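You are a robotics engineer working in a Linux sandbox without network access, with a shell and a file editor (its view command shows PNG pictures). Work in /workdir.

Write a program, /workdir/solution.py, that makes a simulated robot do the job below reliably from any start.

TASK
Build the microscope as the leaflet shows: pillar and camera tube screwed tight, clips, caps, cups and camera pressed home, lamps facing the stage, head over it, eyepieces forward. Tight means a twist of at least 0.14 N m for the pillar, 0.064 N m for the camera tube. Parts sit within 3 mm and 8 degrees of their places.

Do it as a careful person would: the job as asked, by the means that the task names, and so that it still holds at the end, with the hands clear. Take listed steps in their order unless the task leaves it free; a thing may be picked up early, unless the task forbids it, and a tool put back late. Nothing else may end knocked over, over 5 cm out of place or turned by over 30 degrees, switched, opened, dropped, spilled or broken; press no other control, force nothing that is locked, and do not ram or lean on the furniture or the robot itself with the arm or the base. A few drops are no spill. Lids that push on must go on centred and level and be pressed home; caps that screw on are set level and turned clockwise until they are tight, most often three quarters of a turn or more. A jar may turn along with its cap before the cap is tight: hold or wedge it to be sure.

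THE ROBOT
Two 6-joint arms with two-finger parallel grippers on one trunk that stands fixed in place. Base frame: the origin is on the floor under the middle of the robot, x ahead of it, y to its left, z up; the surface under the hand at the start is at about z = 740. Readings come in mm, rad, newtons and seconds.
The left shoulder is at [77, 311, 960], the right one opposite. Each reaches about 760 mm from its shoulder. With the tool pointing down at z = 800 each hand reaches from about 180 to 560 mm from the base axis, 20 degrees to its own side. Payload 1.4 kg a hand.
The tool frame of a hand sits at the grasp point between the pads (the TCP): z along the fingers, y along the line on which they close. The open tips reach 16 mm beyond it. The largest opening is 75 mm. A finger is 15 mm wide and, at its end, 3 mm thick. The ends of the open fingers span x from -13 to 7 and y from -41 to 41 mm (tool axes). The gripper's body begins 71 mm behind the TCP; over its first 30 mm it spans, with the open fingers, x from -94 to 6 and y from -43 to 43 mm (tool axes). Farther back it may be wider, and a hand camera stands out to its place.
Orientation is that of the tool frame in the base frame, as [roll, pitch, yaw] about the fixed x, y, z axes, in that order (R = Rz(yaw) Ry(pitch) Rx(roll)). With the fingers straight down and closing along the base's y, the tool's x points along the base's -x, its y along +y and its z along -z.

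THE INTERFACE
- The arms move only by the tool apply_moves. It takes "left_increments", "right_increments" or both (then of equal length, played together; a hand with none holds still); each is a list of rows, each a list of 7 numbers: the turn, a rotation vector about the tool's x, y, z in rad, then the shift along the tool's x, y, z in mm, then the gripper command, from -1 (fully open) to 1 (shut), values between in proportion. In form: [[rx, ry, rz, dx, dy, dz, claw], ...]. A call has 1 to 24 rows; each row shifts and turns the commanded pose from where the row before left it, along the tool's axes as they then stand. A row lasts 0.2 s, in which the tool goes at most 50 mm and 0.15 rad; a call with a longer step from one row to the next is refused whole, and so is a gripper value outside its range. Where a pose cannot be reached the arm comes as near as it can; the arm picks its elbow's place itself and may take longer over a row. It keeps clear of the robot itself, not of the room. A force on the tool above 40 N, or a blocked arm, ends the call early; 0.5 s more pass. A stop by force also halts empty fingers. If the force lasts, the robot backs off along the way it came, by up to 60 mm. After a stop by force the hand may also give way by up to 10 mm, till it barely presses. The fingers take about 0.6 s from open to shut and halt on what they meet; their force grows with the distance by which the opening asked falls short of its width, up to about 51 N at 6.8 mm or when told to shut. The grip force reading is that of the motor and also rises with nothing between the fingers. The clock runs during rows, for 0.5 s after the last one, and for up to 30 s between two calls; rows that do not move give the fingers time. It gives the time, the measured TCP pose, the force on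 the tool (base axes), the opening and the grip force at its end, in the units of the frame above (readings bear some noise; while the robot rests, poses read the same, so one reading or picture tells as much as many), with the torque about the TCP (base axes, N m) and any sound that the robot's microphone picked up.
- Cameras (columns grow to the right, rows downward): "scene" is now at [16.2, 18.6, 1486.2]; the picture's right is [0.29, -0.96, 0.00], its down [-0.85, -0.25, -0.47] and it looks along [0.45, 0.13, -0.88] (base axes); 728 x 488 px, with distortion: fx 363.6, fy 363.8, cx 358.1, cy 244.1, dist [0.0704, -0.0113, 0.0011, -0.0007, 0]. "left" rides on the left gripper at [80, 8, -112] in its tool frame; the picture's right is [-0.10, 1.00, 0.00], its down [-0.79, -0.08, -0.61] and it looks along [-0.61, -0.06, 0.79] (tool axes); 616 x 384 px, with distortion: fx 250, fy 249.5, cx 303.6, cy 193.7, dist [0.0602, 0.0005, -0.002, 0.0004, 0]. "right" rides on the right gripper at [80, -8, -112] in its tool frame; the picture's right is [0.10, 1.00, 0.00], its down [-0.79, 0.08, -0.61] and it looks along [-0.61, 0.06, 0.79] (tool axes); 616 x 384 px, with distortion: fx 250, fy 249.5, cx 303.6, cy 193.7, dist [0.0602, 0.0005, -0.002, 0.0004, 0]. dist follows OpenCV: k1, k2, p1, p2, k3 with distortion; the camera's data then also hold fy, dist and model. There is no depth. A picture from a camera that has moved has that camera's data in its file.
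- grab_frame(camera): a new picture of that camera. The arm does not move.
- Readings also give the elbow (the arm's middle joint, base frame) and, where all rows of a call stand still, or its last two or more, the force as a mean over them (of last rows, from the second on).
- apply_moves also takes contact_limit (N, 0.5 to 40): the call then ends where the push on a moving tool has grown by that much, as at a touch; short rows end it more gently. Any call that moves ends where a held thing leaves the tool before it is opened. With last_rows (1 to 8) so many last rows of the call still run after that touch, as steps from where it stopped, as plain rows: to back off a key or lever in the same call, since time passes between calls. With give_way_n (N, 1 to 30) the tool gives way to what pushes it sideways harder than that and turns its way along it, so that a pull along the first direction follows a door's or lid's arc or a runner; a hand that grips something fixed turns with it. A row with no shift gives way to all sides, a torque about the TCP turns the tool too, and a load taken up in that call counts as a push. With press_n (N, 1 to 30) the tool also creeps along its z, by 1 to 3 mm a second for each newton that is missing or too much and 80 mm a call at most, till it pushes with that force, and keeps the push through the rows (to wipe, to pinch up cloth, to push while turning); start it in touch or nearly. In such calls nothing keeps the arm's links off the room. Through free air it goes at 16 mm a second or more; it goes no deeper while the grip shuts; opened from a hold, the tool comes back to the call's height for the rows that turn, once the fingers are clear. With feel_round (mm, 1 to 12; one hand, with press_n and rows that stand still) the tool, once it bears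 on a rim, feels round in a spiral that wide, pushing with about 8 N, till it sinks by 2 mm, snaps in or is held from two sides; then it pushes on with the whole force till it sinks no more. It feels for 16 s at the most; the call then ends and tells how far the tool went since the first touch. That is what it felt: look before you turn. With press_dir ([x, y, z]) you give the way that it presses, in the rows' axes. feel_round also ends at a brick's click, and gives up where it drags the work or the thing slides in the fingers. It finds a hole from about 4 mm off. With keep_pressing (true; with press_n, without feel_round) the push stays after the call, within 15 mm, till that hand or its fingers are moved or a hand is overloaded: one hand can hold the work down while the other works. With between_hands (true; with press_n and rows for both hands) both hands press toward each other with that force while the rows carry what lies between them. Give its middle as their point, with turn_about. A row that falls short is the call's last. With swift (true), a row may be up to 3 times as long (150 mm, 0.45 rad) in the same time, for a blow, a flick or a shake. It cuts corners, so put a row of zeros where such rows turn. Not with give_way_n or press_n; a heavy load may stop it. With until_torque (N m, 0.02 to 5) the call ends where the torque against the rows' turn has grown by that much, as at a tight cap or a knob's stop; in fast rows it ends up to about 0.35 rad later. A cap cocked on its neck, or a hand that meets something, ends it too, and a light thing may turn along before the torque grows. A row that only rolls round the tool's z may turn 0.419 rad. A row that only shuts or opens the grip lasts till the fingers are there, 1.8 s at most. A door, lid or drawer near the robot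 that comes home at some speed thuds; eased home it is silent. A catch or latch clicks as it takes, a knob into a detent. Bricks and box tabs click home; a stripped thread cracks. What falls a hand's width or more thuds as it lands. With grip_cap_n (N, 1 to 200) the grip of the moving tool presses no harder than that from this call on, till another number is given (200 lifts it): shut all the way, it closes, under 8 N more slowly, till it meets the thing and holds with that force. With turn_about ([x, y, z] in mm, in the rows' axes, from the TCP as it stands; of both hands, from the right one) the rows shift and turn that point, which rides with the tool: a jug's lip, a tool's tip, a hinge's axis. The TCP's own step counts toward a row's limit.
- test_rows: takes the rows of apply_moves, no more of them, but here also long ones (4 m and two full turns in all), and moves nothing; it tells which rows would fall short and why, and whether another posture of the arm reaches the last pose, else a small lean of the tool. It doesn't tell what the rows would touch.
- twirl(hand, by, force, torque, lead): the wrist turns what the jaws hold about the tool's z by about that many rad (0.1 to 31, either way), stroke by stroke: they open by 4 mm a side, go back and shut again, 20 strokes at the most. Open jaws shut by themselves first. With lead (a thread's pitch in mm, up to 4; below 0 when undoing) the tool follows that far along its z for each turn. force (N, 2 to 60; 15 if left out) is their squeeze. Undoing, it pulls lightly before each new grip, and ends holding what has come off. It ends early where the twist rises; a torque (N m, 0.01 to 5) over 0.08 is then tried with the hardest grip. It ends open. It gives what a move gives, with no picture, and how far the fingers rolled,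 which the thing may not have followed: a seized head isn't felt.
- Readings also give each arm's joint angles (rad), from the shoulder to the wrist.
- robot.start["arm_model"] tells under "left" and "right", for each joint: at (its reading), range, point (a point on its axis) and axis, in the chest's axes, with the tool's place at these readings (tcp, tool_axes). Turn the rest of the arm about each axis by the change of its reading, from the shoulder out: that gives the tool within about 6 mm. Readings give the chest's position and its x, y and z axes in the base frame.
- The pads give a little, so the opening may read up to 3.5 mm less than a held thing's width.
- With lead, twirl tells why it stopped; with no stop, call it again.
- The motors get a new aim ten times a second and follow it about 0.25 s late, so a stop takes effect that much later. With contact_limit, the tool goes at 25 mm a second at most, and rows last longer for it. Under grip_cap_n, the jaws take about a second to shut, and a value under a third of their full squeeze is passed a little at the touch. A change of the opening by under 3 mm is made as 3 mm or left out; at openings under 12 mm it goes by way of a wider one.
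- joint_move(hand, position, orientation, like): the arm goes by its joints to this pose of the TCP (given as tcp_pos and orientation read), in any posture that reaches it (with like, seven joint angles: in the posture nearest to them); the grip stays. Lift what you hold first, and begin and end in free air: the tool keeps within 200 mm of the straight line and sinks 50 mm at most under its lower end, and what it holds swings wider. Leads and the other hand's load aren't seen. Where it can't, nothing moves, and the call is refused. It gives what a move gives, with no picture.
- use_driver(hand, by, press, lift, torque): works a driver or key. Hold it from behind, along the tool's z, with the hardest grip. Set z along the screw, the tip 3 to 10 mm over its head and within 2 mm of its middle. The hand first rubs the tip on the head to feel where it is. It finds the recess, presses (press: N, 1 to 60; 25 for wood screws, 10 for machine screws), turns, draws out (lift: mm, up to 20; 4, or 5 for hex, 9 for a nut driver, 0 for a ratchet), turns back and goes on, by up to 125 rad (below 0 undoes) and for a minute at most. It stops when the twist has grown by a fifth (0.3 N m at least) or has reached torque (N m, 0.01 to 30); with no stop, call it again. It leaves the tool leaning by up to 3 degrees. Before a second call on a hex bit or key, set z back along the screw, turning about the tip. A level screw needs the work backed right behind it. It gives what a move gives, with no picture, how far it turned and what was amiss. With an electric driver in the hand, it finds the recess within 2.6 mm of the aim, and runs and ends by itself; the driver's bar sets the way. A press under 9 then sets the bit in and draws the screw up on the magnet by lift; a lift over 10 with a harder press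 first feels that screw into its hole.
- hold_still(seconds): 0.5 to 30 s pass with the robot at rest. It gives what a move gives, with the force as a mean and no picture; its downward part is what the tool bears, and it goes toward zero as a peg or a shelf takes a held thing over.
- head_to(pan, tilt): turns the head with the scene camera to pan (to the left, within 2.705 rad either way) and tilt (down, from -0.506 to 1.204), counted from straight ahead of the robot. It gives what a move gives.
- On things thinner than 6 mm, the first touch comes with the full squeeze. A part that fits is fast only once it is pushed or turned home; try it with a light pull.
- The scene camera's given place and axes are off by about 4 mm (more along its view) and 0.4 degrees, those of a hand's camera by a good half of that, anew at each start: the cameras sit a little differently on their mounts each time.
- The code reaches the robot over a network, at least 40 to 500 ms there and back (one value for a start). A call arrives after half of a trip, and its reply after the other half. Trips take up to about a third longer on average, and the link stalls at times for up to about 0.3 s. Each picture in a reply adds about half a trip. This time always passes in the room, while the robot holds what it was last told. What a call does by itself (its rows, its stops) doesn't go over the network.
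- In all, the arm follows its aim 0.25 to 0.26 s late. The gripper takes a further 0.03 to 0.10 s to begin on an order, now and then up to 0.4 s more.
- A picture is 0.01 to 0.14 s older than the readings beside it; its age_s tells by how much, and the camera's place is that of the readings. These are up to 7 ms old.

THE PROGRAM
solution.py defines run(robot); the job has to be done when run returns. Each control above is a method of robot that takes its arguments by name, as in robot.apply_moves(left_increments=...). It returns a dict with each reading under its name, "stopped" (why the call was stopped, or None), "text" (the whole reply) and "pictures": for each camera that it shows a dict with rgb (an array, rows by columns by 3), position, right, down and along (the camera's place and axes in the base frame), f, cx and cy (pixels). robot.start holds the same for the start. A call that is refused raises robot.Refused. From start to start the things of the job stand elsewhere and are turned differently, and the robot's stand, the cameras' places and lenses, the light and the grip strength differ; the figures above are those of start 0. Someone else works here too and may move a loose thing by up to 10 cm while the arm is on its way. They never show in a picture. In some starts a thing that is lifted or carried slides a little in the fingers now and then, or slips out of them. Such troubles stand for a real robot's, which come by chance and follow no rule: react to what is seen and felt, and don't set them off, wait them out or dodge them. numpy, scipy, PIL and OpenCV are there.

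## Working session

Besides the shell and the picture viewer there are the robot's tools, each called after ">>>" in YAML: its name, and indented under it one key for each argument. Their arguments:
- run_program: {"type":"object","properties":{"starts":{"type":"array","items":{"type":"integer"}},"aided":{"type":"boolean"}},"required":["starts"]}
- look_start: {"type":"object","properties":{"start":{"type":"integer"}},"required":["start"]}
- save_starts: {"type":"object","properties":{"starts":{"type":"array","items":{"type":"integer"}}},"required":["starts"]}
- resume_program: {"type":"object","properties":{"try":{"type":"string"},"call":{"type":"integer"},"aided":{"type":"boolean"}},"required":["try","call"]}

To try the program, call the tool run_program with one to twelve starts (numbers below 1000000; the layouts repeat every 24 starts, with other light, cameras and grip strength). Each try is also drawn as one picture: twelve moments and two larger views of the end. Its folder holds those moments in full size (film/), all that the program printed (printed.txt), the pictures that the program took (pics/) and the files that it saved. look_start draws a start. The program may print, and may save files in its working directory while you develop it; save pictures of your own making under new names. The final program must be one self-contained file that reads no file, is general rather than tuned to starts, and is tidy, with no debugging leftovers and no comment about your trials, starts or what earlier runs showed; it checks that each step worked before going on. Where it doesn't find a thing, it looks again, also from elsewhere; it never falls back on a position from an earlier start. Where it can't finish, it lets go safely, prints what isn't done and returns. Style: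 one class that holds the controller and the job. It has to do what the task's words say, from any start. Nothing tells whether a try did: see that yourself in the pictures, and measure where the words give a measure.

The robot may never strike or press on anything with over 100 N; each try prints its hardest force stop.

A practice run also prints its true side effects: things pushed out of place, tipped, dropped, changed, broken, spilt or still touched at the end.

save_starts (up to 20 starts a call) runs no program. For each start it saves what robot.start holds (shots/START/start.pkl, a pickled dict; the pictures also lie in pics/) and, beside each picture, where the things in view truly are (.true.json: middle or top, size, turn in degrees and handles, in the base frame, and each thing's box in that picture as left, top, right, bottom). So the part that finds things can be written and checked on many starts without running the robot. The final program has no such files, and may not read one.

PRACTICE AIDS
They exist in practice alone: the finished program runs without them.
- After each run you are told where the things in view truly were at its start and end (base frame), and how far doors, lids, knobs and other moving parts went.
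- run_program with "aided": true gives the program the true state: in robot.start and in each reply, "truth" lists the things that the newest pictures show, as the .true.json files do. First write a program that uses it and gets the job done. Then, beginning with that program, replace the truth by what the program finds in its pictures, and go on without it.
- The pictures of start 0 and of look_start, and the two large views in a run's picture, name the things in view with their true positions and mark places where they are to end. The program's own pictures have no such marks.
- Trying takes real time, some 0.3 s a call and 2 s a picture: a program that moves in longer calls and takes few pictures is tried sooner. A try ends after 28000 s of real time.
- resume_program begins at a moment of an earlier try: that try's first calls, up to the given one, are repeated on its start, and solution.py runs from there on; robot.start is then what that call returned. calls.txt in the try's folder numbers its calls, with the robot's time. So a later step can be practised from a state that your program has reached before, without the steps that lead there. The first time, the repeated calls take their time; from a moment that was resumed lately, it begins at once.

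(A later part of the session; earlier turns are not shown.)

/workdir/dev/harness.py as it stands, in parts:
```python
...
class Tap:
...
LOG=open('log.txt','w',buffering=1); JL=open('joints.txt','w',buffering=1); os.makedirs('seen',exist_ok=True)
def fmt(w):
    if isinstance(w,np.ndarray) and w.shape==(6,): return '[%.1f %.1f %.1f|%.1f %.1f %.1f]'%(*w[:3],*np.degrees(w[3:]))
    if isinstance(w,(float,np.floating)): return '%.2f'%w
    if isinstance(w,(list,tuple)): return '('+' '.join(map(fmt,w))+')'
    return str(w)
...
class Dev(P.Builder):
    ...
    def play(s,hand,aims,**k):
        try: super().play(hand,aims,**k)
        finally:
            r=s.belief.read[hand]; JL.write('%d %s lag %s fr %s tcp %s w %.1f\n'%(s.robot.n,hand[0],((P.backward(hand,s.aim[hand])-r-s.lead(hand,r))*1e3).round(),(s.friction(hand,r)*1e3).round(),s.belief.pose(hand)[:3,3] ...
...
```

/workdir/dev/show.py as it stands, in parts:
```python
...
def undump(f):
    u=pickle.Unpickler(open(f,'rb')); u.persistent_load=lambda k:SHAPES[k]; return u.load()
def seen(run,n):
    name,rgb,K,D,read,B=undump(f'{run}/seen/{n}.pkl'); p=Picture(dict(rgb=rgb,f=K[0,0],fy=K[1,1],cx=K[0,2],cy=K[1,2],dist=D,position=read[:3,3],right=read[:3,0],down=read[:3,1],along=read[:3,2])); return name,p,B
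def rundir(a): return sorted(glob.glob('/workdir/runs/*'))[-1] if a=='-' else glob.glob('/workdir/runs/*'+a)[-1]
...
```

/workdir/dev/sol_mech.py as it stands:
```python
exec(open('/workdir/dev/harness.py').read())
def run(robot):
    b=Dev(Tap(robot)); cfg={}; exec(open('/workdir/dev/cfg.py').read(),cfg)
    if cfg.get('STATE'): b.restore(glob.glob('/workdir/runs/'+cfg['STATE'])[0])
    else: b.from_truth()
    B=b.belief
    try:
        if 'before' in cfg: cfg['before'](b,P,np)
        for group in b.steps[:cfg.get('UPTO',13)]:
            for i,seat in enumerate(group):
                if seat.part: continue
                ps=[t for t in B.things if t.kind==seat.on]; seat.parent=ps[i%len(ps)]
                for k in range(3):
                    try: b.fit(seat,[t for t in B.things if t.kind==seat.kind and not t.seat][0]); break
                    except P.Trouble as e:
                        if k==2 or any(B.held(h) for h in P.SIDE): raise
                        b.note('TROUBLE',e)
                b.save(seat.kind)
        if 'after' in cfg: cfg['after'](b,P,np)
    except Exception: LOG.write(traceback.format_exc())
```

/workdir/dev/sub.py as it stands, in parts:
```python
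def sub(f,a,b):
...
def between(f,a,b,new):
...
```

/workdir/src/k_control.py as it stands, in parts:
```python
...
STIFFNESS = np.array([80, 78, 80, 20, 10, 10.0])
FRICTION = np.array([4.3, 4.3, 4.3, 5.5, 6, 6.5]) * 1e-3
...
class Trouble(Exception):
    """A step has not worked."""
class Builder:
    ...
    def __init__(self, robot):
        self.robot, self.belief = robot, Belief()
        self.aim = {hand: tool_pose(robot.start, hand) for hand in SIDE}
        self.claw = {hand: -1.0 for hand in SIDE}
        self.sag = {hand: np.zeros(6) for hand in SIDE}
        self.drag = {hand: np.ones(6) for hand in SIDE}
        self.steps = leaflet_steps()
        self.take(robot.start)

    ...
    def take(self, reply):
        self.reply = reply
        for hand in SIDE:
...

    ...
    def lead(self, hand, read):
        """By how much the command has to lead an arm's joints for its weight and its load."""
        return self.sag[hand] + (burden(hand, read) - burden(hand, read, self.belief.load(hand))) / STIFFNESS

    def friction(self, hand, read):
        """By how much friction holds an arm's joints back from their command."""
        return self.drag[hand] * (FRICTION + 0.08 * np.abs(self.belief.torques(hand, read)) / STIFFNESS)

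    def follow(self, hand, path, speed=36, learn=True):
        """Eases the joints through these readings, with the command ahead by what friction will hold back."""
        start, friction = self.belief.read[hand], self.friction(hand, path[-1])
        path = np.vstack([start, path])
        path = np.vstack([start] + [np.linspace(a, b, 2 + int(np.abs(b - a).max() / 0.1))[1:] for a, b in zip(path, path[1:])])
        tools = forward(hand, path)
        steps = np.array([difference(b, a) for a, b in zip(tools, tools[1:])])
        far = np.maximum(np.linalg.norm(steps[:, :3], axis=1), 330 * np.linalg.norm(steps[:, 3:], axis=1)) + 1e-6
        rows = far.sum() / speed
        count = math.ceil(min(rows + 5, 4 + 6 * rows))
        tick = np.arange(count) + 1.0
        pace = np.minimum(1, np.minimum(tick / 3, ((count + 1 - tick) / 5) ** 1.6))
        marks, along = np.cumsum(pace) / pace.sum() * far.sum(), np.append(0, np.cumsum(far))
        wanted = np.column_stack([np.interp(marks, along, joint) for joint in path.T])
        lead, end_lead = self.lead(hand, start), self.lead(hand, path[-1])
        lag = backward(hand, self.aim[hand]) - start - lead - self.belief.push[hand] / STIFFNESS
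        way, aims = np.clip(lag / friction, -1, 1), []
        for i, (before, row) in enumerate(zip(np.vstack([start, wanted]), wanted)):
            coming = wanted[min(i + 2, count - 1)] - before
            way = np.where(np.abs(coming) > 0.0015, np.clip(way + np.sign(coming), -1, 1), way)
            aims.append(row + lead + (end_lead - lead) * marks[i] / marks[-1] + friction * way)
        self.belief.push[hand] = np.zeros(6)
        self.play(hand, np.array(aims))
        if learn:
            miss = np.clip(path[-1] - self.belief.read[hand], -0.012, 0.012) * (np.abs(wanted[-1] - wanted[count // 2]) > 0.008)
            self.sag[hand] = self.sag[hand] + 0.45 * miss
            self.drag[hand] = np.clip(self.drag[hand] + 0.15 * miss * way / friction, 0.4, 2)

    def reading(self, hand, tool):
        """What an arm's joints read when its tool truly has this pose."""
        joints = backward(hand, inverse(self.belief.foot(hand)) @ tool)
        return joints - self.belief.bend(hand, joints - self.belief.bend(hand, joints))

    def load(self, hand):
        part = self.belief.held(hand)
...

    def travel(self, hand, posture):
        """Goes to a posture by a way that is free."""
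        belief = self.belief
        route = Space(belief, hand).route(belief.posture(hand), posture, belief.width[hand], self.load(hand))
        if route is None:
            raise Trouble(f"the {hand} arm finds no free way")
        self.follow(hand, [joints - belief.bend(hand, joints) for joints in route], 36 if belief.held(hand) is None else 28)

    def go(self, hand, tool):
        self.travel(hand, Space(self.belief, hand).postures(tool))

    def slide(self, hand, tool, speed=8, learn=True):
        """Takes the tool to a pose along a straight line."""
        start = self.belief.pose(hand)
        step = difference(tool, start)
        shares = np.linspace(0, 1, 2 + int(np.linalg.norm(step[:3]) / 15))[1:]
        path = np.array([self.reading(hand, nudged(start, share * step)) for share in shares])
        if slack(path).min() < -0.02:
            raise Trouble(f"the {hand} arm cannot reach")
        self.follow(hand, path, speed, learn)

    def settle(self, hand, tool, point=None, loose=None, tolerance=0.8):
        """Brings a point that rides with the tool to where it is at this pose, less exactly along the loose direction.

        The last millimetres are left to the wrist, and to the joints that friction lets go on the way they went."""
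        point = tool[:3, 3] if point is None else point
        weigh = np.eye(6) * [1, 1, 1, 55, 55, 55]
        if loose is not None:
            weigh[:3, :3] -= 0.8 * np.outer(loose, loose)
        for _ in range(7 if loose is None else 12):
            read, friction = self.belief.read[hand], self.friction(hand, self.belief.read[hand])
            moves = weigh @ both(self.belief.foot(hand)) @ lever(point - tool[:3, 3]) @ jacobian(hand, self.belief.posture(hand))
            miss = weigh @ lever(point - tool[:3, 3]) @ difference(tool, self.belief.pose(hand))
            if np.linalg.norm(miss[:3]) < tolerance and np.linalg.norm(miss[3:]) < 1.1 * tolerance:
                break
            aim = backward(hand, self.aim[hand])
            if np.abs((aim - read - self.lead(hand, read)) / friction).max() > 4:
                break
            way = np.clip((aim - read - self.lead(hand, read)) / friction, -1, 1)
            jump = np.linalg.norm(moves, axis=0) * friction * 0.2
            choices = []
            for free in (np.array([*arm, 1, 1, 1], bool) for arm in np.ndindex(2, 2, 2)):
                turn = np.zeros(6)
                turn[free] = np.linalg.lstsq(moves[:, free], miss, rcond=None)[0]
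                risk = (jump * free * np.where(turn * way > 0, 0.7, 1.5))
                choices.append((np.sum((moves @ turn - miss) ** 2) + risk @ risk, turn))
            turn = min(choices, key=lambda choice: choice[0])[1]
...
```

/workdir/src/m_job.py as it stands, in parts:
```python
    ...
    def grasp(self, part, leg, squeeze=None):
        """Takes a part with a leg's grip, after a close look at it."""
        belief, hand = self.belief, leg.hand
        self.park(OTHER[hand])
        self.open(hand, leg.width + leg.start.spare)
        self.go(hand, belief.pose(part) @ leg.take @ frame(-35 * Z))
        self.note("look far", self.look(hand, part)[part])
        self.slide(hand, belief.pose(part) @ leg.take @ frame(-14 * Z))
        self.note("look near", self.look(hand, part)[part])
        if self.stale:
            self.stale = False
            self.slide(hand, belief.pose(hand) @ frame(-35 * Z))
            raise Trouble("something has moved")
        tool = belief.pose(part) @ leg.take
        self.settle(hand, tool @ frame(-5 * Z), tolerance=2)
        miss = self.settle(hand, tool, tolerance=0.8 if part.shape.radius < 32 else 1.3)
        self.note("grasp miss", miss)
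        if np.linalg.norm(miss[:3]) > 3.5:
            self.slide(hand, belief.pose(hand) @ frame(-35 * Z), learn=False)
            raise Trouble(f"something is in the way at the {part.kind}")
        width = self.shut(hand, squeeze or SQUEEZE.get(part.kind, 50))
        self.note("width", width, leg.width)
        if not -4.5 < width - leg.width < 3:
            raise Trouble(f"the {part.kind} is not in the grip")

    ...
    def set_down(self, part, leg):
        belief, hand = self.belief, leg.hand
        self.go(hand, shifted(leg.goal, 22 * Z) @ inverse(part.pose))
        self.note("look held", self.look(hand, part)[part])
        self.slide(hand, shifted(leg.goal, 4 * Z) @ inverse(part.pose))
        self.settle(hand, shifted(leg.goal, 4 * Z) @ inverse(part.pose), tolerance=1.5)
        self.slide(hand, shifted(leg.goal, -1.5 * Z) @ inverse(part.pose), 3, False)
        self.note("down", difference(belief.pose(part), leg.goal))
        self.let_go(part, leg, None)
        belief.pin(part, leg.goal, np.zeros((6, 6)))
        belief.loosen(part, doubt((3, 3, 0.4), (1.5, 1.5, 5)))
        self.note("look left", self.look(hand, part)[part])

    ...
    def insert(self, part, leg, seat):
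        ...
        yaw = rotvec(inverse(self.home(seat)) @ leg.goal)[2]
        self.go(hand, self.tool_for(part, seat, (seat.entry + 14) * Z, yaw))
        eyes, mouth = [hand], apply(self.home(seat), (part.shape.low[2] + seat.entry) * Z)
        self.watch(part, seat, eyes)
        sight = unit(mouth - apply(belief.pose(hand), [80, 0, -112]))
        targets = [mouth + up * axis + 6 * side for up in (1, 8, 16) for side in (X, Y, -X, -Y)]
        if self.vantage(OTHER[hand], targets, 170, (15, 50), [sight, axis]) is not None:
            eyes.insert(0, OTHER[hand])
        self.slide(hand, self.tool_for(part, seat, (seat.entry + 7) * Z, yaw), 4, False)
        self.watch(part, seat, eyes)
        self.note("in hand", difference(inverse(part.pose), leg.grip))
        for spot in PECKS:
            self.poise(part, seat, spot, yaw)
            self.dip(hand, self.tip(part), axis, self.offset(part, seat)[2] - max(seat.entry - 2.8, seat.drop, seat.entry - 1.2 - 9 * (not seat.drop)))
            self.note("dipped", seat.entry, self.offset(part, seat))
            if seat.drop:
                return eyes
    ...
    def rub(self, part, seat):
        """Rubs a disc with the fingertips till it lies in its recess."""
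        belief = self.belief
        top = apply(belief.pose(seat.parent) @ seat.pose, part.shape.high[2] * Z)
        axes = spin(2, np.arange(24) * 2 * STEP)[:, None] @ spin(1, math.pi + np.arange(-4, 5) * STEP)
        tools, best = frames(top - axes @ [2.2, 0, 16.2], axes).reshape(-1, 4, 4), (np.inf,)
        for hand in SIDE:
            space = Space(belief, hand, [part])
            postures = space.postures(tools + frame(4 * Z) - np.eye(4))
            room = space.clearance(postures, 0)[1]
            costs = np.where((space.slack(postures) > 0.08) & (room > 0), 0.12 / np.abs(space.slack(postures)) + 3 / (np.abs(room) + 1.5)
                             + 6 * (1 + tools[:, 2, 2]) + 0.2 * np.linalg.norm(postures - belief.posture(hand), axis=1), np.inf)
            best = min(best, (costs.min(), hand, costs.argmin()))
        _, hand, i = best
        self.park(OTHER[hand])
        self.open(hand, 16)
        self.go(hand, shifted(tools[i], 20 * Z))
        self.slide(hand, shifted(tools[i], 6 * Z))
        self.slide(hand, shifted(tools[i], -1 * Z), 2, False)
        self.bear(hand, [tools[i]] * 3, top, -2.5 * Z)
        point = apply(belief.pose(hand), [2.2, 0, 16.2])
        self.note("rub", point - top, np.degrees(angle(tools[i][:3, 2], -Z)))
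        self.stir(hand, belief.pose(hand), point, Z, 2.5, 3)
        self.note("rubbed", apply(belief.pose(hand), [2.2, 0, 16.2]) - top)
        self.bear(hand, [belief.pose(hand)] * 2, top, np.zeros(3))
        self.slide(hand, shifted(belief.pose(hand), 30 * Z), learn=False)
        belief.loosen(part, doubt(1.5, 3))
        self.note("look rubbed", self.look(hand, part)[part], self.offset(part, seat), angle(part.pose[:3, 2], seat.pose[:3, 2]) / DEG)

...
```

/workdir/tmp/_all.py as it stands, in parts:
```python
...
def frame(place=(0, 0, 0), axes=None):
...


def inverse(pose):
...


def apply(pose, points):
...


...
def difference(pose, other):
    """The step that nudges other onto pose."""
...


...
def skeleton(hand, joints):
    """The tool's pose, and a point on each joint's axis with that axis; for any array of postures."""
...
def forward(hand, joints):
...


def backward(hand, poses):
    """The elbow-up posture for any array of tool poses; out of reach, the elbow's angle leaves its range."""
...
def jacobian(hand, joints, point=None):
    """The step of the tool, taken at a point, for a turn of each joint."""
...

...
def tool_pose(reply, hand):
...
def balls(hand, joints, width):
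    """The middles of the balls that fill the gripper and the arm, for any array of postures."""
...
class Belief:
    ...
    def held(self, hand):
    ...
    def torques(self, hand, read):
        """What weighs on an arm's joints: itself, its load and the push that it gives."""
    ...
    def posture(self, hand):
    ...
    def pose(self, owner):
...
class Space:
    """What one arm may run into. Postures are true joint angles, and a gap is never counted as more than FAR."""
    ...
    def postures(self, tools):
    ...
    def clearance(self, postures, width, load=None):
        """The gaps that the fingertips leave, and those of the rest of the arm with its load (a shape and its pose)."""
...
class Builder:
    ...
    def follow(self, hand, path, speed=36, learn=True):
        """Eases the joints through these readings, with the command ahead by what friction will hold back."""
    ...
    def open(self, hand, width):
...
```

```bash
cd /workdir; cat > dev/sol_sync.py <<'EOF'
exec(open('/workdir/dev/harness.py').read())
def run(robot):
    b=Dev(Tap(robot)); B=b.belief; rng=np.random.default_rng(0); from scipy.spatial.transform import Rotation as Ro
    h='right'
    b.follow(h,[P.PARK],learn=False)
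    def show(t):
        r=b.reply; tq=P.jacobian(h,B.read[h]).T@np.r_[np.array(r[h+'_wrist_force'])*1e-3,r[h+'_wrist_torque']]
        LOG.write('%s lag %s  from force %s  fk-read %s\n'%(t,((P.backward(h,b.aim[h])-B.read[h])*1e3).round(),(-tq/P.STIFFNESS*1e3).round(),fmt(P.difference(P.forward(h,B.read[h]),P.tool_pose(r,h)))))
    for q in (np.array([.2,.5,.56,.9,.2,.5]),np.array([.2,.3,1.3,.9,.2,.5])):
        for k in range(4):
            b.follow(h,[q+[0,-.3,.5,0,0,0]],learn=False); b.follow(h,[q],learn=False); show('arrive')
        for k in range(2): b.play(h,np.tile(P.backward(h,b.aim[h]),(8,1))); show('wait')
        for k in range(4): b.play(h,np.tile(P.backward(h,b.aim[h])+[0,0,0,0,0,0.03*(-1)**k],(2,1))); show('roll')
        for k in range(8): b.play(h,np.tile(P.backward(h,b.aim[h])+[0,0,0.01*(1 if k<5 else -1),0,0,0],(2,1))); show('elbow')
EOF
cp dev/sol_sync.py solution.py
```

```text
(no output)
```

>>> resume_program:
  try: "023_start0"
  call: 0
  aided: true

```text
refused: call: 1 to 37 in that try
```

```bash
cd /workdir; cat $(ls -d runs/* | tail -1)/log.txt | cut -c1-250
```

```text
[-4. -2.  1. -0. -3.  3.] q3 0.55 [-0.8 -1.1 0.6|0.0 -0.1 0.0]
[ 1. -2.  4.  4.  4. -0.] q3 1.30 [-0.7 -0.5 -1.8|-0.1 0.3 -0.2]
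[ -1.  21. -42.  23.   2.  -2.] q3 0.53 [0.8 -0.9 0.8|-0.0 0.1 -0.2]
[ 0. -4.  0. 10. -1.  2.] q3 0.65 [-2.4 -0.2 -0.4|0.1 0.4 0.0]
[ 1. -4.  4.  4.  5.  2.] q3 0.93 [-1.5 -0.6 -0.3|-0.1 0.2 -0.2]
[ 1.  3.  5. -0. -2. -0.] q3 1.00 [0.8 0.7 -2.9|0.1 0.4 0.1]
[ -3.   8.   2. -10.  -6.  -1.] q3 0.60 [4.2 -0.1 -1.8|-0.1 -0.0 0.2]
[ -2.   1.   8. -12.  -6.  -0.] q3 1.33 [0.7 0.2 -2.1|0.3 -0.0 0.1]
[  2. -16.  14. -12.   2.   2.] q3 0.64 [-5.1 -1.7 4.6|0.4 -0.7 0.0]
[ 1.  1. 11.  1.  1.  1.] q3 1.11 [-0.7 -0.1 -4.7|-0.3 0.6 -0.0]
[-1. 10. -1.  7.  1. -6.] q3 0.59 [2.9 -1.7 -5.8|-0.1 0.9 -0.0]
[ 1. -1.  6. -4.  0.  2.] q3 1.45 [-0.3 0.5 -1.2|0.1 0.1 0.0]
[ 3. -4.  8. -7.  3.  3.] q3 0.88 [-0.2 0.9 -0.4|-0.0 -0.1 -0.1]
[ 2. -2. -9. -4.  3. -3.] q3 0.66 [-2.1 -0.2 5.5|0.1 -0.9 0.0]
[-4. -8.  8. -8.  3. -8.] q3 1.58 [-0.0 -2.0 0.6|-0.3 -0.7 -0.0]
[  1.  25. -45.  28.   4.   1.] q3 0.57 [1.4 -0.2 -0.8|0.0 0.5 -0.2]
19 mean (-0.07 1.54 -1.62 1.15 0.62 -0.34) sd (1.98 9.93 16.74 11.29 3.26 3.00)
20 sync (0.00 -11.00 29.00 -14.00 0.00 0.00) 0.90 clock: 79.4 | left_tcp_pos: [256.5, 467.2, 1009.7] | left_orientation: [3.126, -0.001, -3.136] | left_wrist_force: [0.2, -0.1, 0.8] | left_wrist_torque: [0.01, 0.01, 0.0] | left_width: 74.9 | left_gra
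[-1. -2. 14. -7. -1.  1.] q3 0.55 [2.8 0.5 -2.3|-0.1 0.2 0.0]
[-2.  3.  3.  1. -3.  3.] q3 1.30 [1.3 0.1 -2.9|0.0 0.4 0.0]
[  1.  13. -16.  -1.   1.  -2.] q3 0.53 [2.1 0.2 0.2|-0.1 -0.2 -0.0]
[ -3. -10.  25.  -9.  -6.  -2.] q3 0.65 [-0.3 -0.5 -3.2|-0.1 0.4 0.2]
[ 1. -0. -1.  5.  7. -3.] q3 0.93 [-0.5 -1.0 -0.6|-0.4 0.1 -0.1]
[-2. -4. 17. -7. -7. -0.] q3 1.00 [0.0 0.3 -3.3|0.2 0.3 0.2]
[ -3.  -1.  23. -14.  -4.  -5.] q3 0.60 [4.4 -0.6 -4.9|-0.3 0.4 0.1]
[ -2.  -0.  10. -12.  -2.  -0.] q3 1.33 [0.7 -0.5 -2.4|0.1 -0.0 -0.0]
[ 2. -2. -9.  0.  5.  2.] q3 0.64 [-3.2 -1.4 4.4|0.4 -0.5 -0.1]
[-1.  1. 13.  6. -3.  1.] q3 1.11 [-1.1 -0.8 -6.5|-0.4 1.0 0.0]
[ -1.  34. -52.  33.  -2.  -4.] q3 0.59 [3.5 -1.3 -3.5|0.0 0.8 0.1]
[-3.  6. -4.  3. -2. -2.] q3 1.45 [1.9 -0.7 -1.6|-0.2 0.2 -0.1]
[-4. -1.  6. -5.  1.  1.] q3 0.88 [1.2 -1.7 -1.2|-0.0 0.0 -0.3]
[ -5.  -7. -11.  -5.  -1.  -5.] q3 0.66 [-3.5 -3.5 8.6|0.2 -1.3 -0.1]
[ 0. -5.  8. -6. -1. -5.] q3 1.58 [-1.0 0.0 -0.3|-0.1 -0.3 0.2]
[  3.  18. -17.  16.   1.   3.] q3 0.57 [2.7 1.1 -5.2|0.3 1.0 0.1]
37 mean (-1.19 2.60 0.56 -0.22 -1.07 -1.15) sd (2.06 10.62 18.68 11.22 3.39 2.58)
```

>>> resume_program:
  try: "023_start0"
  call: 1
  aided: true

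```text
start 0: the program ran to its end; ended at 82 s after 45 calls; force stops 0; side effects: none; picture: runs/024_start0/film.png
truly, at the start (base frame, mm): microscope base middle [455.0, 130.0, 760.0], turned -91.0 degrees; blue filter middle [314.0, 537.0, 755.0], turned -90.0 degrees; stage plate middle [314.0, 457.0, 756.0], turned -90.0 degrees; spot lamp middle [461.0, 598.0, 748.0], turned 132.0 degrees; spot lamp middle [235.0, 143.0, 748.0], turned -15.0 degrees; spacer sleeve middle [605.0, 297.0, 775.0], turned -25.0 degrees; focus arm middle [490.0, 438.0, 763.0], turned -2.0 degrees; microscope head middle [485.0, -49.0, 809.0], turned 69.0 degrees; eyepiece middle [302.0, 34.0, 763.0], turned 71.0 degrees; eyepiece middle [384.0, -10.0, 763.0], turned -113.0 degrees; stage clip middle [406.0, 409.0, 745.0], turned 124.0 degrees; stage clip middle [226.0, 595.0, 745.0], turned 94.0 degrees; pillar middle [528.0, -152.0, 824.0], turned -92.0 degrees; pillar cap middle [332.0, -241.0, 748.0], turned 20.0 degrees; camera tube middle [488.0, -306.0, 755.0], turned -148.0 degrees; microscope camera middle [364.0, -180.0, 758.0], turned 8.0 degrees
truly, at the end (base frame, mm): microscope base middle [455.0, 130.0, 760.0], turned -91.0 degrees; blue filter middle [314.0, 537.0, 755.0], turned -90.0 degrees; stage plate middle [314.0, 457.0, 756.0], turned -90.0 degrees; spot lamp middle [461.0, 598.0, 748.0], turned 132.0 degrees; spot lamp middle [235.0, 143.0, 748.0], turned -15.0 degrees; spacer sleeve middle [605.0, 297.0, 775.0], turned -25.0 degrees; focus arm middle [490.0, 438.0, 763.0], turned -2.0 degrees; microscope head middle [485.0, -49.0, 809.0], turned 69.0 degrees; eyepiece middle [302.0, 34.0, 763.0], turned 71.0 degrees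; eyepiece middle [384.0, -10.0, 763.0], turned -113.0 degrees; stage clip middle [406.0, 409.0, 745.0], turned 124.0 degrees; stage clip middle [226.0, 595.0, 745.0], turned 94.0 degrees; pillar middle [528.0, -152.0, 824.0], turned -92.0 degrees; pillar cap middle [332.0, -241.0, 748.0], turned 20.0 degrees; camera tube middle [488.0, -306.0, 755.0], turned -148.0 degrees; microscope camera middle [364.0, -180.0, 758.0], turned 8.0 degrees
```

```bash
cd /workdir; cat $(ls -d runs/* | tail -1)/log.txt | cut -c1-250
```

```text
arrive lag [  9. -16.  66. -19.   7.  18.]  from force [ 2. 10. 11. 37. -1. -5.]  fk-read [-0.1 -0.2 0.2|0.0 -0.0 0.0]
arrive lag [ 5. -5. 31.  5. -1. 15.]  from force [  2.  -8. -14. -59. -10.  12.]  fk-read [-0.1 -0.3 0.2|-0.1 -0.0 -0.1]
arrive lag [  5. -39. 101. -35.  -0.  13.]  from force [ 2. 13. 15. 53. -5. -6.]  fk-read [0.3 0.7 -0.5|-0.0 0.1 -0.1]
arrive lag [  4. -19.  69. -18.  -1.  17.]  from force [ 1. 17. 15. 45. -3. -6.]  fk-read [0.0 -0.0 -0.3|-0.1 0.0 -0.0]
wait lag [  4. -19.  66. -18.  -0.  17.]  from force [-1. 10. 10. 35.  1. -4.]  fk-read [-0.1 0.2 0.1|-0.1 -0.0 -0.0]
wait lag [  4. -19.  64. -18.  -0.  17.]  from force [-3. 12. 12. 42.  4. -8.]  fk-read [-0.1 0.1 -0.5|-0.1 0.1 0.1]
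roll lag [  4. -16.  34.  -4.  -1.  24.]  from force [ 3.  4.  7. 29. -7. -1.]  fk-read [-0.3 0.2 -0.5|-0.0 0.1 -0.0]
roll lag [  4. -37.  85. -31.  -0.  10.]  from force [ -3.  -6.  -7. -25.   5.   0.]  fk-read [0.4 0.3 0.0|0.0 0.0 0.0]
roll lag [  4. -28.  61. -18.  -1.  26.]  from force [-0. -3. -3. -8. -0.  4.]  fk-read [-0.0 -0.1 -0.1|-0.1 0.0 -0.0]
roll lag [  6. -14.  27.   0.   2.  10.]  from force [  0. -15. -17. -61.  -2.  10.]  fk-read [-0.1 -0.2 0.1|-0.0 -0.0 0.1]
elbow lag [  4. -52. 126. -45.  -0.  10.]  from force [ -0.  10.  16.  72.   1. -13.]  fk-read [-0.2 -0.4 0.4|-0.0 -0.0 -0.0]
elbow lag [  4. -51. 107. -45.  -0.  10.]  from force [-3.  3.  7. 37. 11. -7.]  fk-read [0.0 0.0 0.7|-0.0 -0.1 -0.0]
elbow lag [  4. -26.  43.  -9.  -0.  10.]  from force [ -2.  -6.  -9. -36.   7.   7.]  fk-read [-0.2 0.1 0.5|-0.1 -0.0 -0.0]
elbow lag [  6. -28.  64. -19.  -0.  10.]  from force [-2. -1. -0.  1.  7. -6.]  fk-read [0.2 -0.4 0.1|0.0 -0.1 -0.1]
elbow lag [  4. -30.  77. -26.  -0.  11.]  from force [-3. -3. -0.  7.  8. -3.]  fk-read [0.2 0.2 -0.5|-0.0 0.0 0.1]
elbow lag [  4. -42. 101. -45.  -0.  10.]  from force [-10. -10. -11. -37.  22.   3.]  fk-read [-0.2 0.2 0.7|-0.0 -0.1 -0.0]
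elbow lag [  4. -37.  89. -38.  -0.  10.]  from force [-3.  6.  7. 26.  7. -7.]  fk-read [-0.0 0.1 -0.0|0.0 0.0 -0.0]
elbow lag [  4. -44. 102. -45.  -0.  10.]  from force [-0. -0.  4. 27.  3. -8.]  fk-read [0.1 -0.0 0.1|0.0 -0.0 -0.0]
arrive lag [10.  1. 18.  1. -8. 18.]  from force [  2. -14. -27. -77.  -5.  14.]  fk-read [-0.1 -0.0 0.4|0.0 -0.0 -0.0]
arrive lag [10.  4. 14. -2. -5. 20.]  from force [-0. -0.  5. 19.  2.  2.]  fk-read [-0.2 0.3 0.0|-0.0 0.0 -0.0]
arrive lag [12. -1. 21.  1. -2. 20.]  from force [  4.  -4.  -5. -13. -10.   8.]  fk-read [-0.2 0.2 0.1|0.0 -0.0 0.0]
arrive lag [16.  2. 16.  3. -6. 22.]  from force [-4. -3. -1. -1. 11. -5.]  fk-read [0.0 -0.7 0.2|-0.0 -0.1 -0.0]
wait lag [14.  1. 16.  3. -4. 22.]  from force [  3. -10. -14. -34.  -6.   8.]  fk-read [-0.1 -0.2 -0.2|-0.0 0.1 0.0]
wait lag [14.  1. 16.  3. -4. 22.]  from force [ -3.  -9. -13. -34.   8.   5.]  fk-read [-0.2 -0.2 -0.3|-0.0 0.1 0.0]
roll lag [12.  1. 16.  5. -4. 24.]  from force [  7. -15. -23. -59. -20.  20.]  fk-read [-0.1 0.1 -0.1|-0.0 -0.0 0.0]
roll lag [12.  1. 18.  3. -4. 13.]  from force [  0.  -6. -14. -45.   2.   3.]  fk-read [-0.2 -0.1 0.3|0.0 -0.1 0.1]
roll lag [12.  1. 19.  1. -4. 22.]  from force [ -0.  -9. -18. -52.  -1.   9.]  fk-read [-0.4 0.1 -0.1|-0.0 0.1 -0.0]
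roll lag [14.  1. 19.  5. -4. 17.]  from force [ -1.  -4.  -7. -19.   1.   3.]  fk-read [0.1 -0.3 0.0|-0.1 -0.1 -0.1]
elbow lag [12. -1. 28.  3. -4. 17.]  from force [  1.  -2.  -9. -32.  -3.   9.]  fk-read [0.1 0.1 0.2|-0.0 0.0 0.1]
elbow lag [12. -1. 27.  3. -6. 17.]  from force [-2.  7.  5.  5.  6. -1.]  fk-read [-0.2 -0.6 -0.3|-0.1 0.1 -0.0]
elbow lag [14. -1. 23.  5. -4. 17.]  from force [ -2.  -5. -10. -31.   5.   3.]  fk-read [-0.1 -0.4 -0.4|-0.1 0.1 -0.0]
elbow lag [10.  1. 26.  5. -6. 17.]  from force [ 2.  9. 12. 28. -7. -3.]  fk-read [-0.2 0.2 0.7|-0.1 -0.1 0.1]
elbow lag [12.  1. 22.  7. -4. 17.]  from force [-4.  7.  4.  2.  8. -1.]  fk-read [0.3 0.1 0.7|0.0 -0.1 0.1]
elbow lag [12. -1. 12.  5. -4. 17.]  from force [  5. -12. -20. -56. -14.  13.]  fk-read [-0.1 -0.1 -0.5|0.0 0.1 0.1]
elbow lag [12. -1. 11.  5. -4. 17.]  from force [ -1.  -8. -17. -50.   3.   9.]  fk-read [-0.1 0.1 -0.1|0.0 0.1 0.0]
elbow lag [12. -1.  6.  7. -4. 17.]  from force [  5.  -8. -10. -23. -17.  10.]  fk-read [0.2 -0.4 -0.6|-0.1 0.1 0.1]
```

```bash
cd /workdir
cd dev; python - <<'EOF'
from sub import *
f='src/k_control.py'
sub(f,'''        self.sag = {hand: np.zeros(6) for hand in SIDE}
        self.drag = {hand: np.ones(6) for hand in SIDE}
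''','''        self.adrift = set(SIDE)
''')
sub(f,'''np.zeros(6)
                raise Trouble(f"the {hand} arm stopped''','''np.zeros(6)
                self.adrift.add(hand)
                raise Trouble(f"the {hand} arm stopped''')
sub(f,'joints for its weight and its load.','joints for its load.')
sub(f,'return self.sag[hand] + (burden','return (burden')
sub(f,'return self.drag[hand] * (FRICTION + 0.08 * np.abs(self.belief.torques(hand, read)) / STIFFNESS)','return FRICTION + 0.08 * np.abs(self.belief.torques(hand, read)) / STIFFNESS')
sub(f,'path, speed=36, learn=True):','path, speed=36):')
between(f,'        if learn:','    def reading(','\n')
sub(f,'tool, speed=8, learn=True):','tool, speed=8):')
sub(f,'path, speed, learn)','path, speed)')
sub(f,'''            if np.abs((aim - read - self.lead(hand, read)) / friction).max() > 4:
                break
''','''            strain = strain + miss[:3]
            if np.linalg.norm(strain) > 24:
                break
''')
sub(f,'weigh = np.eye(6) * [1, 1, 1, 55, 55, 55]','weigh, strain = np.eye(6) * [1, 1, 1, 55, 55, 55], 0')
sub(f,'''36 if belief.held(hand) is None else 28)
''','''36 if belief.held(hand) is None else 28)
        if hand in self.adrift and min(Space(belief, hand).clearance(belief.posture(hand), belief.width[hand], self.load(hand))) > 20:
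            aim = self.aim[hand]
            self.take(self.robot.joint_move(hand=hand, position=aim[:3, 3].tolist(), like=list(self.reply[hand + "_joint angles"]),
                                            orientation=Rotation.from_matrix(aim[:3, :3]).as_euler("xyz").tolist()))
            self.adrift.remove(hand)
''')
import re
s=open('/workdir/src/m_job.py').read(); s=s.replace(', learn=False','').replace(', 3, False)',', 3)').replace(', 4, False)',', 4)').replace(', 2, False)',', 2)'); open('/workdir/src/m_job.py','w').write(s)
EOF
cat sub.py; grep -n "learn" ../src/*.py; sed -i 's/,learn=False//' cfg.py; cp sol_mech.py ../solution.py; sed -n '/def follow/,/def reading/p' ../src/k_control.py | tail -8
```

```text
def sub(f,a,b):
    f='/workdir/'+f; s=open(f).read(); assert s.count(a)==1,(f,a,s.count(a)); open(f,'w').write(s.replace(a,b))
def between(f,a,b,new):
    f='/workdir/'+f; s=open(f).read(); i=s.index(a); j=s.index(b,i) if b else len(s); open(f,'w').write(s[:i]+new+s[j:])
../src/d_picture.py:114:        clearness = np.maximum(response, 0) / (0.25 * level + 25)
../src/d_picture.py:115:        self.strength = np.clip((clearness - 0.1) / 0.45, 0, 1)
../src/d_picture.py:120:        self.belief = peak * self.strength[:, 1:-1] * (0.6 + 0.4 * np.minimum(clearness[:, 1:-1] / 2, 1))
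../src/f_belief.py:43:        """An arm's play changes as it moves, so what was learnt of it fades."""
../src/f_belief.py:182:        """Fits a thing, or with thing = 0 or 1 a finger of the camera's hand, and learns from it if it fits.
../src/f_belief.py:185:        moved by a step of that covariance, and nothing is learnt: the share comes with the step that was seen."""
        for i, (before, row) in enumerate(zip(np.vstack([start, wanted]), wanted)):
            coming = wanted[min(i + 2, count - 1)] - before
            way = np.where(np.abs(coming) > 0.0015, np.clip(way + np.sign(coming), -1, 1), way)
            aims.append(row + lead + (end_lead - lead) * marks[i] / marks[-1] + friction * way)
        self.belief.push[hand] = np.zeros(6)
        self.play(hand, np.array(aims))

    def reading(self, hand, tool):
```

>>> resume_program:
  try: "021_start0"
  call: 522
  aided: true

```text
start 0: the program ran to its end; ended at 968 s after 17 calls; force stops 0; side effects: none; picture: runs/025_start0/film.png
truly, at the start (base frame, mm): microscope base middle [455.0, 130.0, 760.0], turned -91.0 degrees; blue filter middle [314.0, 537.0, 755.0], turned -90.0 degrees; stage plate middle [314.0, 457.0, 756.0], turned -90.0 degrees; spot lamp middle [461.0, 598.0, 748.0], turned 132.0 degrees; spot lamp middle [235.0, 143.0, 748.0], turned -15.0 degrees; spacer sleeve middle [605.0, 297.0, 775.0], turned -25.0 degrees; focus arm middle [490.0, 438.0, 763.0], turned -2.0 degrees; microscope head middle [485.0, -49.0, 809.0], turned 69.0 degrees; eyepiece middle [302.0, 34.0, 763.0], turned 71.0 degrees; eyepiece middle [384.0, -10.0, 763.0], turned -113.0 degrees; stage clip middle [406.0, 409.0, 745.0], turned 124.0 degrees; stage clip middle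 [226.0, 595.0, 745.0], turned 94.0 degrees; pillar middle [528.0, -152.0, 824.0], turned -92.0 degrees; pillar cap middle [332.0, -241.0, 748.0], turned 20.0 degrees; camera tube middle [488.0, -306.0, 755.0], turned -148.0 degrees; microscope camera middle [364.0, -180.0, 758.0], turned 8.0 degrees
truly, at the end (base frame, mm): microscope base middle [455.0, 131.0, 760.0], turned -91.0 degrees; stage plate middle [425.0, 131.0, 761.0], turned 130.0 degrees; spot lamp middle [450.0, 236.0, 747.0], turned -74.0 degrees; spot lamp middle [482.0, 47.0, 764.0], turned 64.0 degrees; spacer sleeve middle [605.0, 297.0, 775.0], turned -25.0 degrees; focus arm middle [490.0, 438.0, 763.0], turned -2.0 degrees; microscope head middle [484.0, -49.0, 809.0], turned 69.0 degrees; eyepiece middle [302.0, 34.0, 763.0], turned 71.0 degrees; eyepiece middle [384.0, -10.0, 763.0], turned -113.0 degrees; stage clip middle [456.0, 166.0, 765.0], turned -144.0 degrees; stage clip middle [453.0, 119.0, 766.0], turned -131.0 degrees; pillar middle [530.0, 129.0, 855.0], turned -93.0 degrees; pillar cap middle [332.0, -241.0, 748.0], turned 20.0 degrees; camera tube middle [488.0, -306.0, 755.0], turned -148.0 degrees; microscope camera middle [364.0, -180.0, 758.0], turned 8.0 degrees; eye cup middle [426.0, -227.0, 747.0], turned 99.0 degrees
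```

```bash
cd /workdir; cat $(ls -d runs/* | tail -1)/log.txt | grep -v "look " | cut -c1-150
```

```text
522 stroke left -140.74 30.00 [  0.  -0. 100.]
538 grasp miss [2.4 -0.8 2.7|-1.0 -0.7 -0.1]
Traceback (most recent call last):
  File "solution.py", line 19, in run
    if 'after' in cfg: cfg['after'](b,P,np)
                       ~~~~~~~~~~~~^^^^^^^^
  File "<string>", line 8, in after
  File "/workdir/runs/025_start0/prog.py", line 1582, in grasp
    raise Trouble(f"something is in the way at the {part.kind}")
prog.Trouble: something is in the way at the pillar
```

```bash
cd /workdir; cat runs/025_start0/joints.txt; cd dev; python - <<'EOF'
from show import *
name,p,B=seen(rundir('-'),527); print(B.read['left'],B.posture('left')); t=[t for t in B.things if t.kind=='pillar'][0]; print(B.pose(t)); sp=Space(B,'left')
T=B.pose('left')@frame(14*Z); q=sp.postures(T); P=apply(sp.foot,balls('left',q,B.width['left'])); g=sp.gap(P[None],RADII)[0]
for i in np.argsort(g)[:6]: print(i,BALLS[i] if i<len(BALLS) else 'link',g[i].round(1),P[i])
print(apply(inverse(T)@B.pose(t),[[0,0,158],[0,0,150],[0,0,100]]))
EOF
```

```text
523 l lag [-12. -13.   6.  12.  -9. -10.] fr [ 4. 12.  9. 11.  7.  7.] tcp [499.9 128.9 893.1] w 29.2
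524 l lag [ -3.  33. -34.   8.   8.   8.] fr [ 4. 16. 10.  6.  8.  7.] tcp [517.6 113.8 906. ] w 29.2
526 l lag [-3. 23.  2.  2.  6.  0.] fr [ 4. 16. 10.  6.  7.  7.] tcp [526.56 124.63 885.91] w 29.2
528 l lag [-5. 21. -7.  8. -5.  0.] fr [ 4. 16. 10.  6.  7.  7.] tcp [526.68 126.46 871.91] w 29.2
529 l lag [ -5.  19. -19.  15.   7.   0.] fr [ 4. 16. 10.  6.  7.  7.] tcp [525.87 126.37 872.46] w 29.2
530 l lag [-5. 16. -4.  4.  4. -6.] fr [ 4. 16. 10.  6.  7.  7.] tcp [527.59 124.53 878.58] w 29.2
531 l lag [-5. 21. -7.  8. -5. -8.] fr [ 4. 16. 10.  6.  7.  7.] tcp [527.98 124.76 878.05] w 29.2
532 l lag [ -5.  29. -13.  13.  -6.  -8.] fr [ 4. 16. 10.  6.  7.  7.] tcp [531.26 125.43 874.46] w 29.2
533 l lag [ -3.  22. -11.  18.   7.  -1.] fr [ 4. 16. 10.  6.  7.  7.] tcp [526.99 131.3  865.06] w 29.2
534 l lag [-8. 14.  6. -3.  6. -8.] fr [ 4. 16. 10.  6.  7.  7.] tcp [527.8  130.07 872.15] w 29.2
535 l lag [-10.  12.   3.  -2.   6.  -6.] fr [ 4. 16. 10.  6.  7.  7.] tcp [529.76 129.97 870.68] w 29.2
536 l lag [-13.  12.   4.  -0.  -7.  -4.] fr [ 4. 16. 10.  6.  7.  7.] tcp [529.93 127.91 871.35] w 29.2
537 l lag [-12.  12.   3.   9.  -7.  -4.] fr [ 4. 16. 10.  6.  7.  7.] tcp [529.48 125.91 871.14] w 29.2
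538 l lag [-12.  12.  -4.   6.  -9.  -4.] fr [ 4. 16. 10.  6.  7.  7.] tcp [526.52 127.85 869.26] w 29.2
539 l lag [-14.  -6. -29.  23.  -8. -12.] fr [ 4. 16.  9.  6.  7.  7.] tcp [517.94 118.41 899.26] w 29.2
[-0.44  0.89  0.93  1.19 -0.5  -1.35] [-0.44  0.91  0.93  1.18 -0.49 -1.31]
[[ -0.01   1.     0.01 530.47]
 [ -1.    -0.01   0.01 128.53]
 [  0.01  -0.01   1.   773.96]
 [  0.     0.     0.     1.  ]]
35 [-3.21 -3.22 -6.    3.13 -0.5 ] 3.4 [544.89 119.06 880.32]
21 [ 5.29 -2.25  6.5   2.21 -0.5 ] 3.5 [543.48 118.57 865.25]
13 [ 5.62 -1.9  11.    1.88 -0.5 ] 3.5 [544.42 120.27 861.16]
27 [-1.09 -2.68  1.    2.62 -0.5 ] 3.5 [545.51 120.6  873.18]
5 [ 5.89 -1.62 14.7   1.61 -0.5 ] 3.7 [545.2  121.67 857.8 ]
19 [ 0.57 -2.25  6.5   2.21 -0.5 ] 3.7 [545.99 121.82 867.57]
[[-29.3   -0.63 -50.76]
 [-25.28  -0.58 -43.85]
 [ -0.11  -0.22  -0.65]]
```

```bash
cd /workdir/dev; python - <<'EOF'
from show import *
for f in sorted(glob.glob('/workdir/runs/01[3-9]_*/state_*.pkl')+glob.glob('/workdir/runs/02[01]*/state_*.pkl'),key=lambda f:(f.split('/')[3],int(f.split('_')[-1][:-4]))):
    n,d=undump(f); print(f[14:],(d['sag']['left']*1e3).round(),(d['sag']['right']*1e3).round(), np.abs(d['aim']['left'][:3,:3].T@d['aim']['left'][:3,:3]-np.eye(3)).max())
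EOF
grep -c STOP ../runs/019_start0/log.txt ../runs/021_start0/log.txt
```

```text
013_start1/state_22.pkl [-4. -4.  3. -3. -6.  2.] [-3. -1.  4. -2. -4.  4.] 2.220446049250313e-16
013_start1/state_51.pkl [ 1. -2. -3.  6. -3. -0.] [-3. -1.  4. -2. -4.  4.] 1.1102230246251565e-16
013_start1/state_76.pkl [ 2. -1. -4.  1.  3.  2.] [-3. -1.  4. -2. -4.  4.] 2.220446049250313e-16
014_start0/state_25.pkl [-7. -0. -1.  1. -5.  4.] [ 7. -2. -6.  3.  4. -1.] 2.220446049250313e-16
015_start1/state_22.pkl [ 0.  0.  6. -0. -3.  2.] [-2. -2.  1.  1. -2.  2.] 4.440892098500626e-16
015_start1/state_63.pkl [ 1.  3. -6.  5. -1.  2.] [-2. -2.  1.  1. -2.  2.] 2.220446049250313e-16
015_start1/state_97.pkl [ 2. -2. -2.  1.  2. -2.] [-2. -2.  1.  1. -2.  2.] 2.220446049250313e-16
015_start1/state_174.pkl [  0.  -1. -10.   8.   0.   3.] [-2. -2.  1.  1. -2.  2.] 2.220446049250313e-16
017_start1/state_26.pkl [-2.  1. -1.  1.  1.  0.] [ 6. -4.  0.  1.  6. -3.] 6.264710376075392e-17
017_start1/state_69.pkl [-2. -1. -3.  3.  0. -1.] [ 6. -4.  0.  1.  6. -3.] 2.220446049250313e-16
017_start1/state_116.pkl [ 1. -2.  2. -0.  1.  1.] [ 6. -4.  0.  1.  6. -3.] 2.220446049250313e-16
019_start0/state_28.pkl [ 2. -3.  0.  0.  0. -3.] [ 6.  4. -4.  1.  4. -1.] 2.220446049250313e-16
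019_start0/state_92.pkl [-1. -4.  2.  3.  0. -2.] [ 3.  1.  4. -6. -1.  0.] 2.220446049250313e-16
019_start0/state_155.pkl [-2. -8.  5. -2. -1. -1.] [ 3.  1.  3. -6.  1.  0.] 4.440892098500626e-16
021_start0/state_288.pkl [-7. -1.  3.  2. -4. -5.] [ 6.  4. -4.  4. -1.  1.] 1.4118921541359368e-16
021_start0/state_383.pkl [-11.   3.  -1.   1.  -0.  -8.] [ 2.  3. -4.  3. -3.  3.] 2.220446049250313e-16
021_start0/state_432.pkl [-6. -6. 11. -6.  1. -3.] [ 6.  4. -9.  3.  5. -1.] 2.220446049250313e-16
021_start0/state_478.pkl [-9. -2.  2. -6.  1. -7.] [ 5.  2. -1. -2.  2.  0.] 1.4997521958557345e-16
021_start0/state_522.pkl [-9.  4. -5. -6. -1. -4.] [ 6. -0.  6. -9.  2.  3.] 4.440892098500626e-16
../runs/019_start0/log.txt:0
../runs/021_start0/log.txt:0
```

```bash
cd /workdir; cat > dev/sol_sync.py <<'EOF'
exec(open('/workdir/dev/harness.py').read())
def run(robot):
    b=Dev(Tap(robot)); B=b.belief; from scipy.spatial.transform import Rotation as Ro
    h='right'; R=b.robot
    b.follow(h,[P.PARK]); q=np.array([.2,.5,.55,.9,.2,.5]); b.follow(h,[q]); a=P.forward(h,q)
    def jm(): b.take(R.joint_move(hand=h,position=a[:3,3].tolist(),orientation=Ro.from_matrix(a[:3,:3]).as_euler('xyz').tolist(),like=list(b.reply[h+'_joint angles'])))
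    def rad():
        return np.linalg.norm(np.subtract(*P.skeleton(h,B.read[h])[1][[3,1]]))-np.linalg.norm(np.subtract(*P.skeleton(h,q)[1][[3,1]]))
    def series(t,f,n=12):
        jm(); o=[]
        for k in range(n): f((-1)**k,k); o.append(rad())
        LOG.write('%-22s %s\n'%(t,np.array(o).round(1)))
    mv=lambda rows,**k: b.take(R.apply_moves(right_increments=[[0,0,r[0],0,0,r[1],-1] for r in rows],**k))
    series('joint_move',lambda s,k:jm())
    series('1e-5 rad',lambda s,k:mv([(s*1e-5,0)]))
    series('1e-3 rad',lambda s,k:mv([(s*1e-3,0)]))
    series('0.05 mm',lambda s,k:mv([(0,s*0.05)]))
    series('0.01 rad',lambda s,k:mv([(s*1e-2,0)]))
    series('0.01 rad + back',lambda s,k:mv([(1e-2,0),(-1e-2,0)]))
    series('0.01+back+3 still',lambda s,k:mv([(1e-2,0),(-1e-2,0)]+[(0,0)]*3))
    series('0.1 rad + back',lambda s,k:mv([(1e-1,0),(-1e-1,0)]))
    series('0.01+back, 4x1e-5',lambda s,k:mv([(1e-2,0),(-1e-2,0)]+[(1e-5,0)]*4))
    series('1 mm + back',lambda s,k:mv([(0,1),(0,-1)]))
    series('limit 0.01+back',lambda s,k:mv([(1e-2,0),(-1e-2,0)],contact_limit=30))
    series('swift 0.01+back',lambda s,k:mv([(1e-2,0),(-1e-2,0)],swift=True))
EOF
cp dev/sol_sync.py solution.py
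```

```text
(no output)
```

>>> run_program:
  starts: [0]
  aided: true

```text
start 0: the program ran to its end; ended at 178 s after 159 calls; force stops 0; side effects: none; picture: runs/026_start0/film.png
truly, at the start (base frame, mm): microscope base middle [455.0, 130.0, 760.0], turned -91.0 degrees; blue filter middle [314.0, 537.0, 755.0], turned -90.0 degrees; stage plate middle [314.0, 457.0, 756.0], turned -90.0 degrees; spot lamp middle [461.0, 598.0, 748.0], turned 132.0 degrees; spot lamp middle [235.0, 143.0, 748.0], turned -15.0 degrees; spacer sleeve middle [605.0, 297.0, 775.0], turned -25.0 degrees; focus arm middle [490.0, 438.0, 763.0], turned -2.0 degrees; microscope head middle [485.0, -49.0, 809.0], turned 69.0 degrees; eyepiece middle [302.0, 34.0, 763.0], turned 71.0 degrees; eyepiece middle [384.0, -10.0, 763.0], turned -113.0 degrees; stage clip middle [406.0, 409.0, 745.0], turned 124.0 degrees; stage clip middle [226.0, 595.0, 745.0], turned 94.0 degrees; pillar middle [528.0, -152.0, 824.0], turned -92.0 degrees; pillar cap middle [332.0, -241.0, 748.0], turned 20.0 degrees; camera tube middle [488.0, -306.0, 755.0], turned -148.0 degrees; microscope camera middle [364.0, -180.0, 758.0], turned 8.0 degrees
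truly, at the end (base frame, mm): microscope base middle [455.0, 130.0, 760.0], turned -91.0 degrees; blue filter middle [314.0, 537.0, 755.0], turned -90.0 degrees; stage plate middle [314.0, 457.0, 756.0], turned -90.0 degrees; spot lamp middle [461.0, 598.0, 748.0], turned 132.0 degrees; spot lamp middle [235.0, 143.0, 748.0], turned -15.0 degrees; spacer sleeve middle [605.0, 297.0, 775.0], turned -25.0 degrees; focus arm middle [490.0, 438.0, 763.0], turned -2.0 degrees; microscope head middle [485.0, -49.0, 809.0], turned 69.0 degrees; eyepiece middle [302.0, 34.0, 763.0], turned 71.0 degrees; eyepiece middle [384.0, -10.0, 763.0], turned -113.0 degrees; stage clip middle [406.0, 409.0, 745.0], turned 124.0 degrees; stage clip middle [226.0, 595.0, 745.0], turned 94.0 degrees; pillar middle [528.0, -152.0, 824.0], turned -92.0 degrees; pillar cap middle [332.0, -241.0, 748.0], turned 20.0 degrees; camera tube middle [488.0, -306.0, 755.0], turned -148.0 degrees; microscope camera middle [364.0, -180.0, 758.0], turned 8.0 degrees
```

```bash
cd /workdir; cat $(ls -d runs/* | tail -1)/log.txt | cut -c1-250
```

```text
joint_move             [-2.1 -2.1 -2.  -2.  -2.  -2.  -2.  -2.  -2.  -1.9 -1.9 -1.9]
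1e-5 rad               [-1.9 -1.9 -1.9 -1.8 -1.8 -1.8 -1.8 -1.8 -1.8 -1.8 -1.8 -1.8]
1e-3 rad               [-1.8 -0.2 -1.1 -1.1 -1.2 -1.2 -1.2 -1.2 -1.2 -1.2 -1.2 -1.3]
0.05 mm                [-1.3 -1.  -1.  -1.  -1.  -1.  -1.  -1.2 -1.  -1.  -1.2 -1.4]
0.01 rad               [-1.   1.2 -1.3 -0.5 -1.2 -0.2 -0.6  0.2  0.3  0.5  0.4  0.1]
0.01 rad + back        [-0.1 -0.1 -0.2 -0.3  0.2  0.4  0.8  0.1  0.1  0.4  0.2  0. ]
0.01+back+3 still      [-0.1 -0.1  0.2  0.9  0.1 -0.1  0.7  0.7  0.2  0.2  0.2  0.2]
0.1 rad + back         [-0.3 -0.7  0.4 -1.  -0.6 -0.7  1.1 -0.8  0.2  0.3 -0.1  0.7]
0.01+back, 4x1e-5      [ 0.6  1.  -0.3 -0.1 -0.2 -0.2  0.1 -0.9 -0.4 -0.4  0.3  0.9]
1 mm + back            [ 1.   0.7  0.6  0.9  0.7  0.  -0.3 -0.1  0.4  0.4  0.4  0.2]
limit 0.01+back        [ 1.6 -0.5 -0.9 -1.1 -0.6 -1.  -0.9 -0.9 -0.9  0.3 -0.4 -0.4]
swift 0.01+back        [-0.4 -0.4 -0.4 -0.1 -0.1 -0.4 -0.4 -0.4 -0.4 -0.4 -0.1 -0.1]
```

```bash
cd /workdir; python - <<'EOF'
s=open('dev/sol_sync.py').read(); i=s.index("    series('joint_move'")
s=s[:i]+'''    for d in (1e-4,3e-4,1e-3,3e-3): series('12x%g rad+back'%d,lambda s,k:mv([(d,0)]*12+[(-d,0)]*12),10)
    for d in (0.02,0.06,0.15,0.4,1): series('12x%g mm+back'%d,lambda s,k:mv([(0,d)]*12+[(0,-d)]*12),10)
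    for d in (0.15,0.4,1,3): series('1x%g mm+back'%d,lambda s,k:mv([(0,d)]+[(0,-d)]),14)
'''
open('dev/sol_sync.py','w').write(s)
EOF
cp dev/sol_sync.py solution.py
```

```text
(no output)
```

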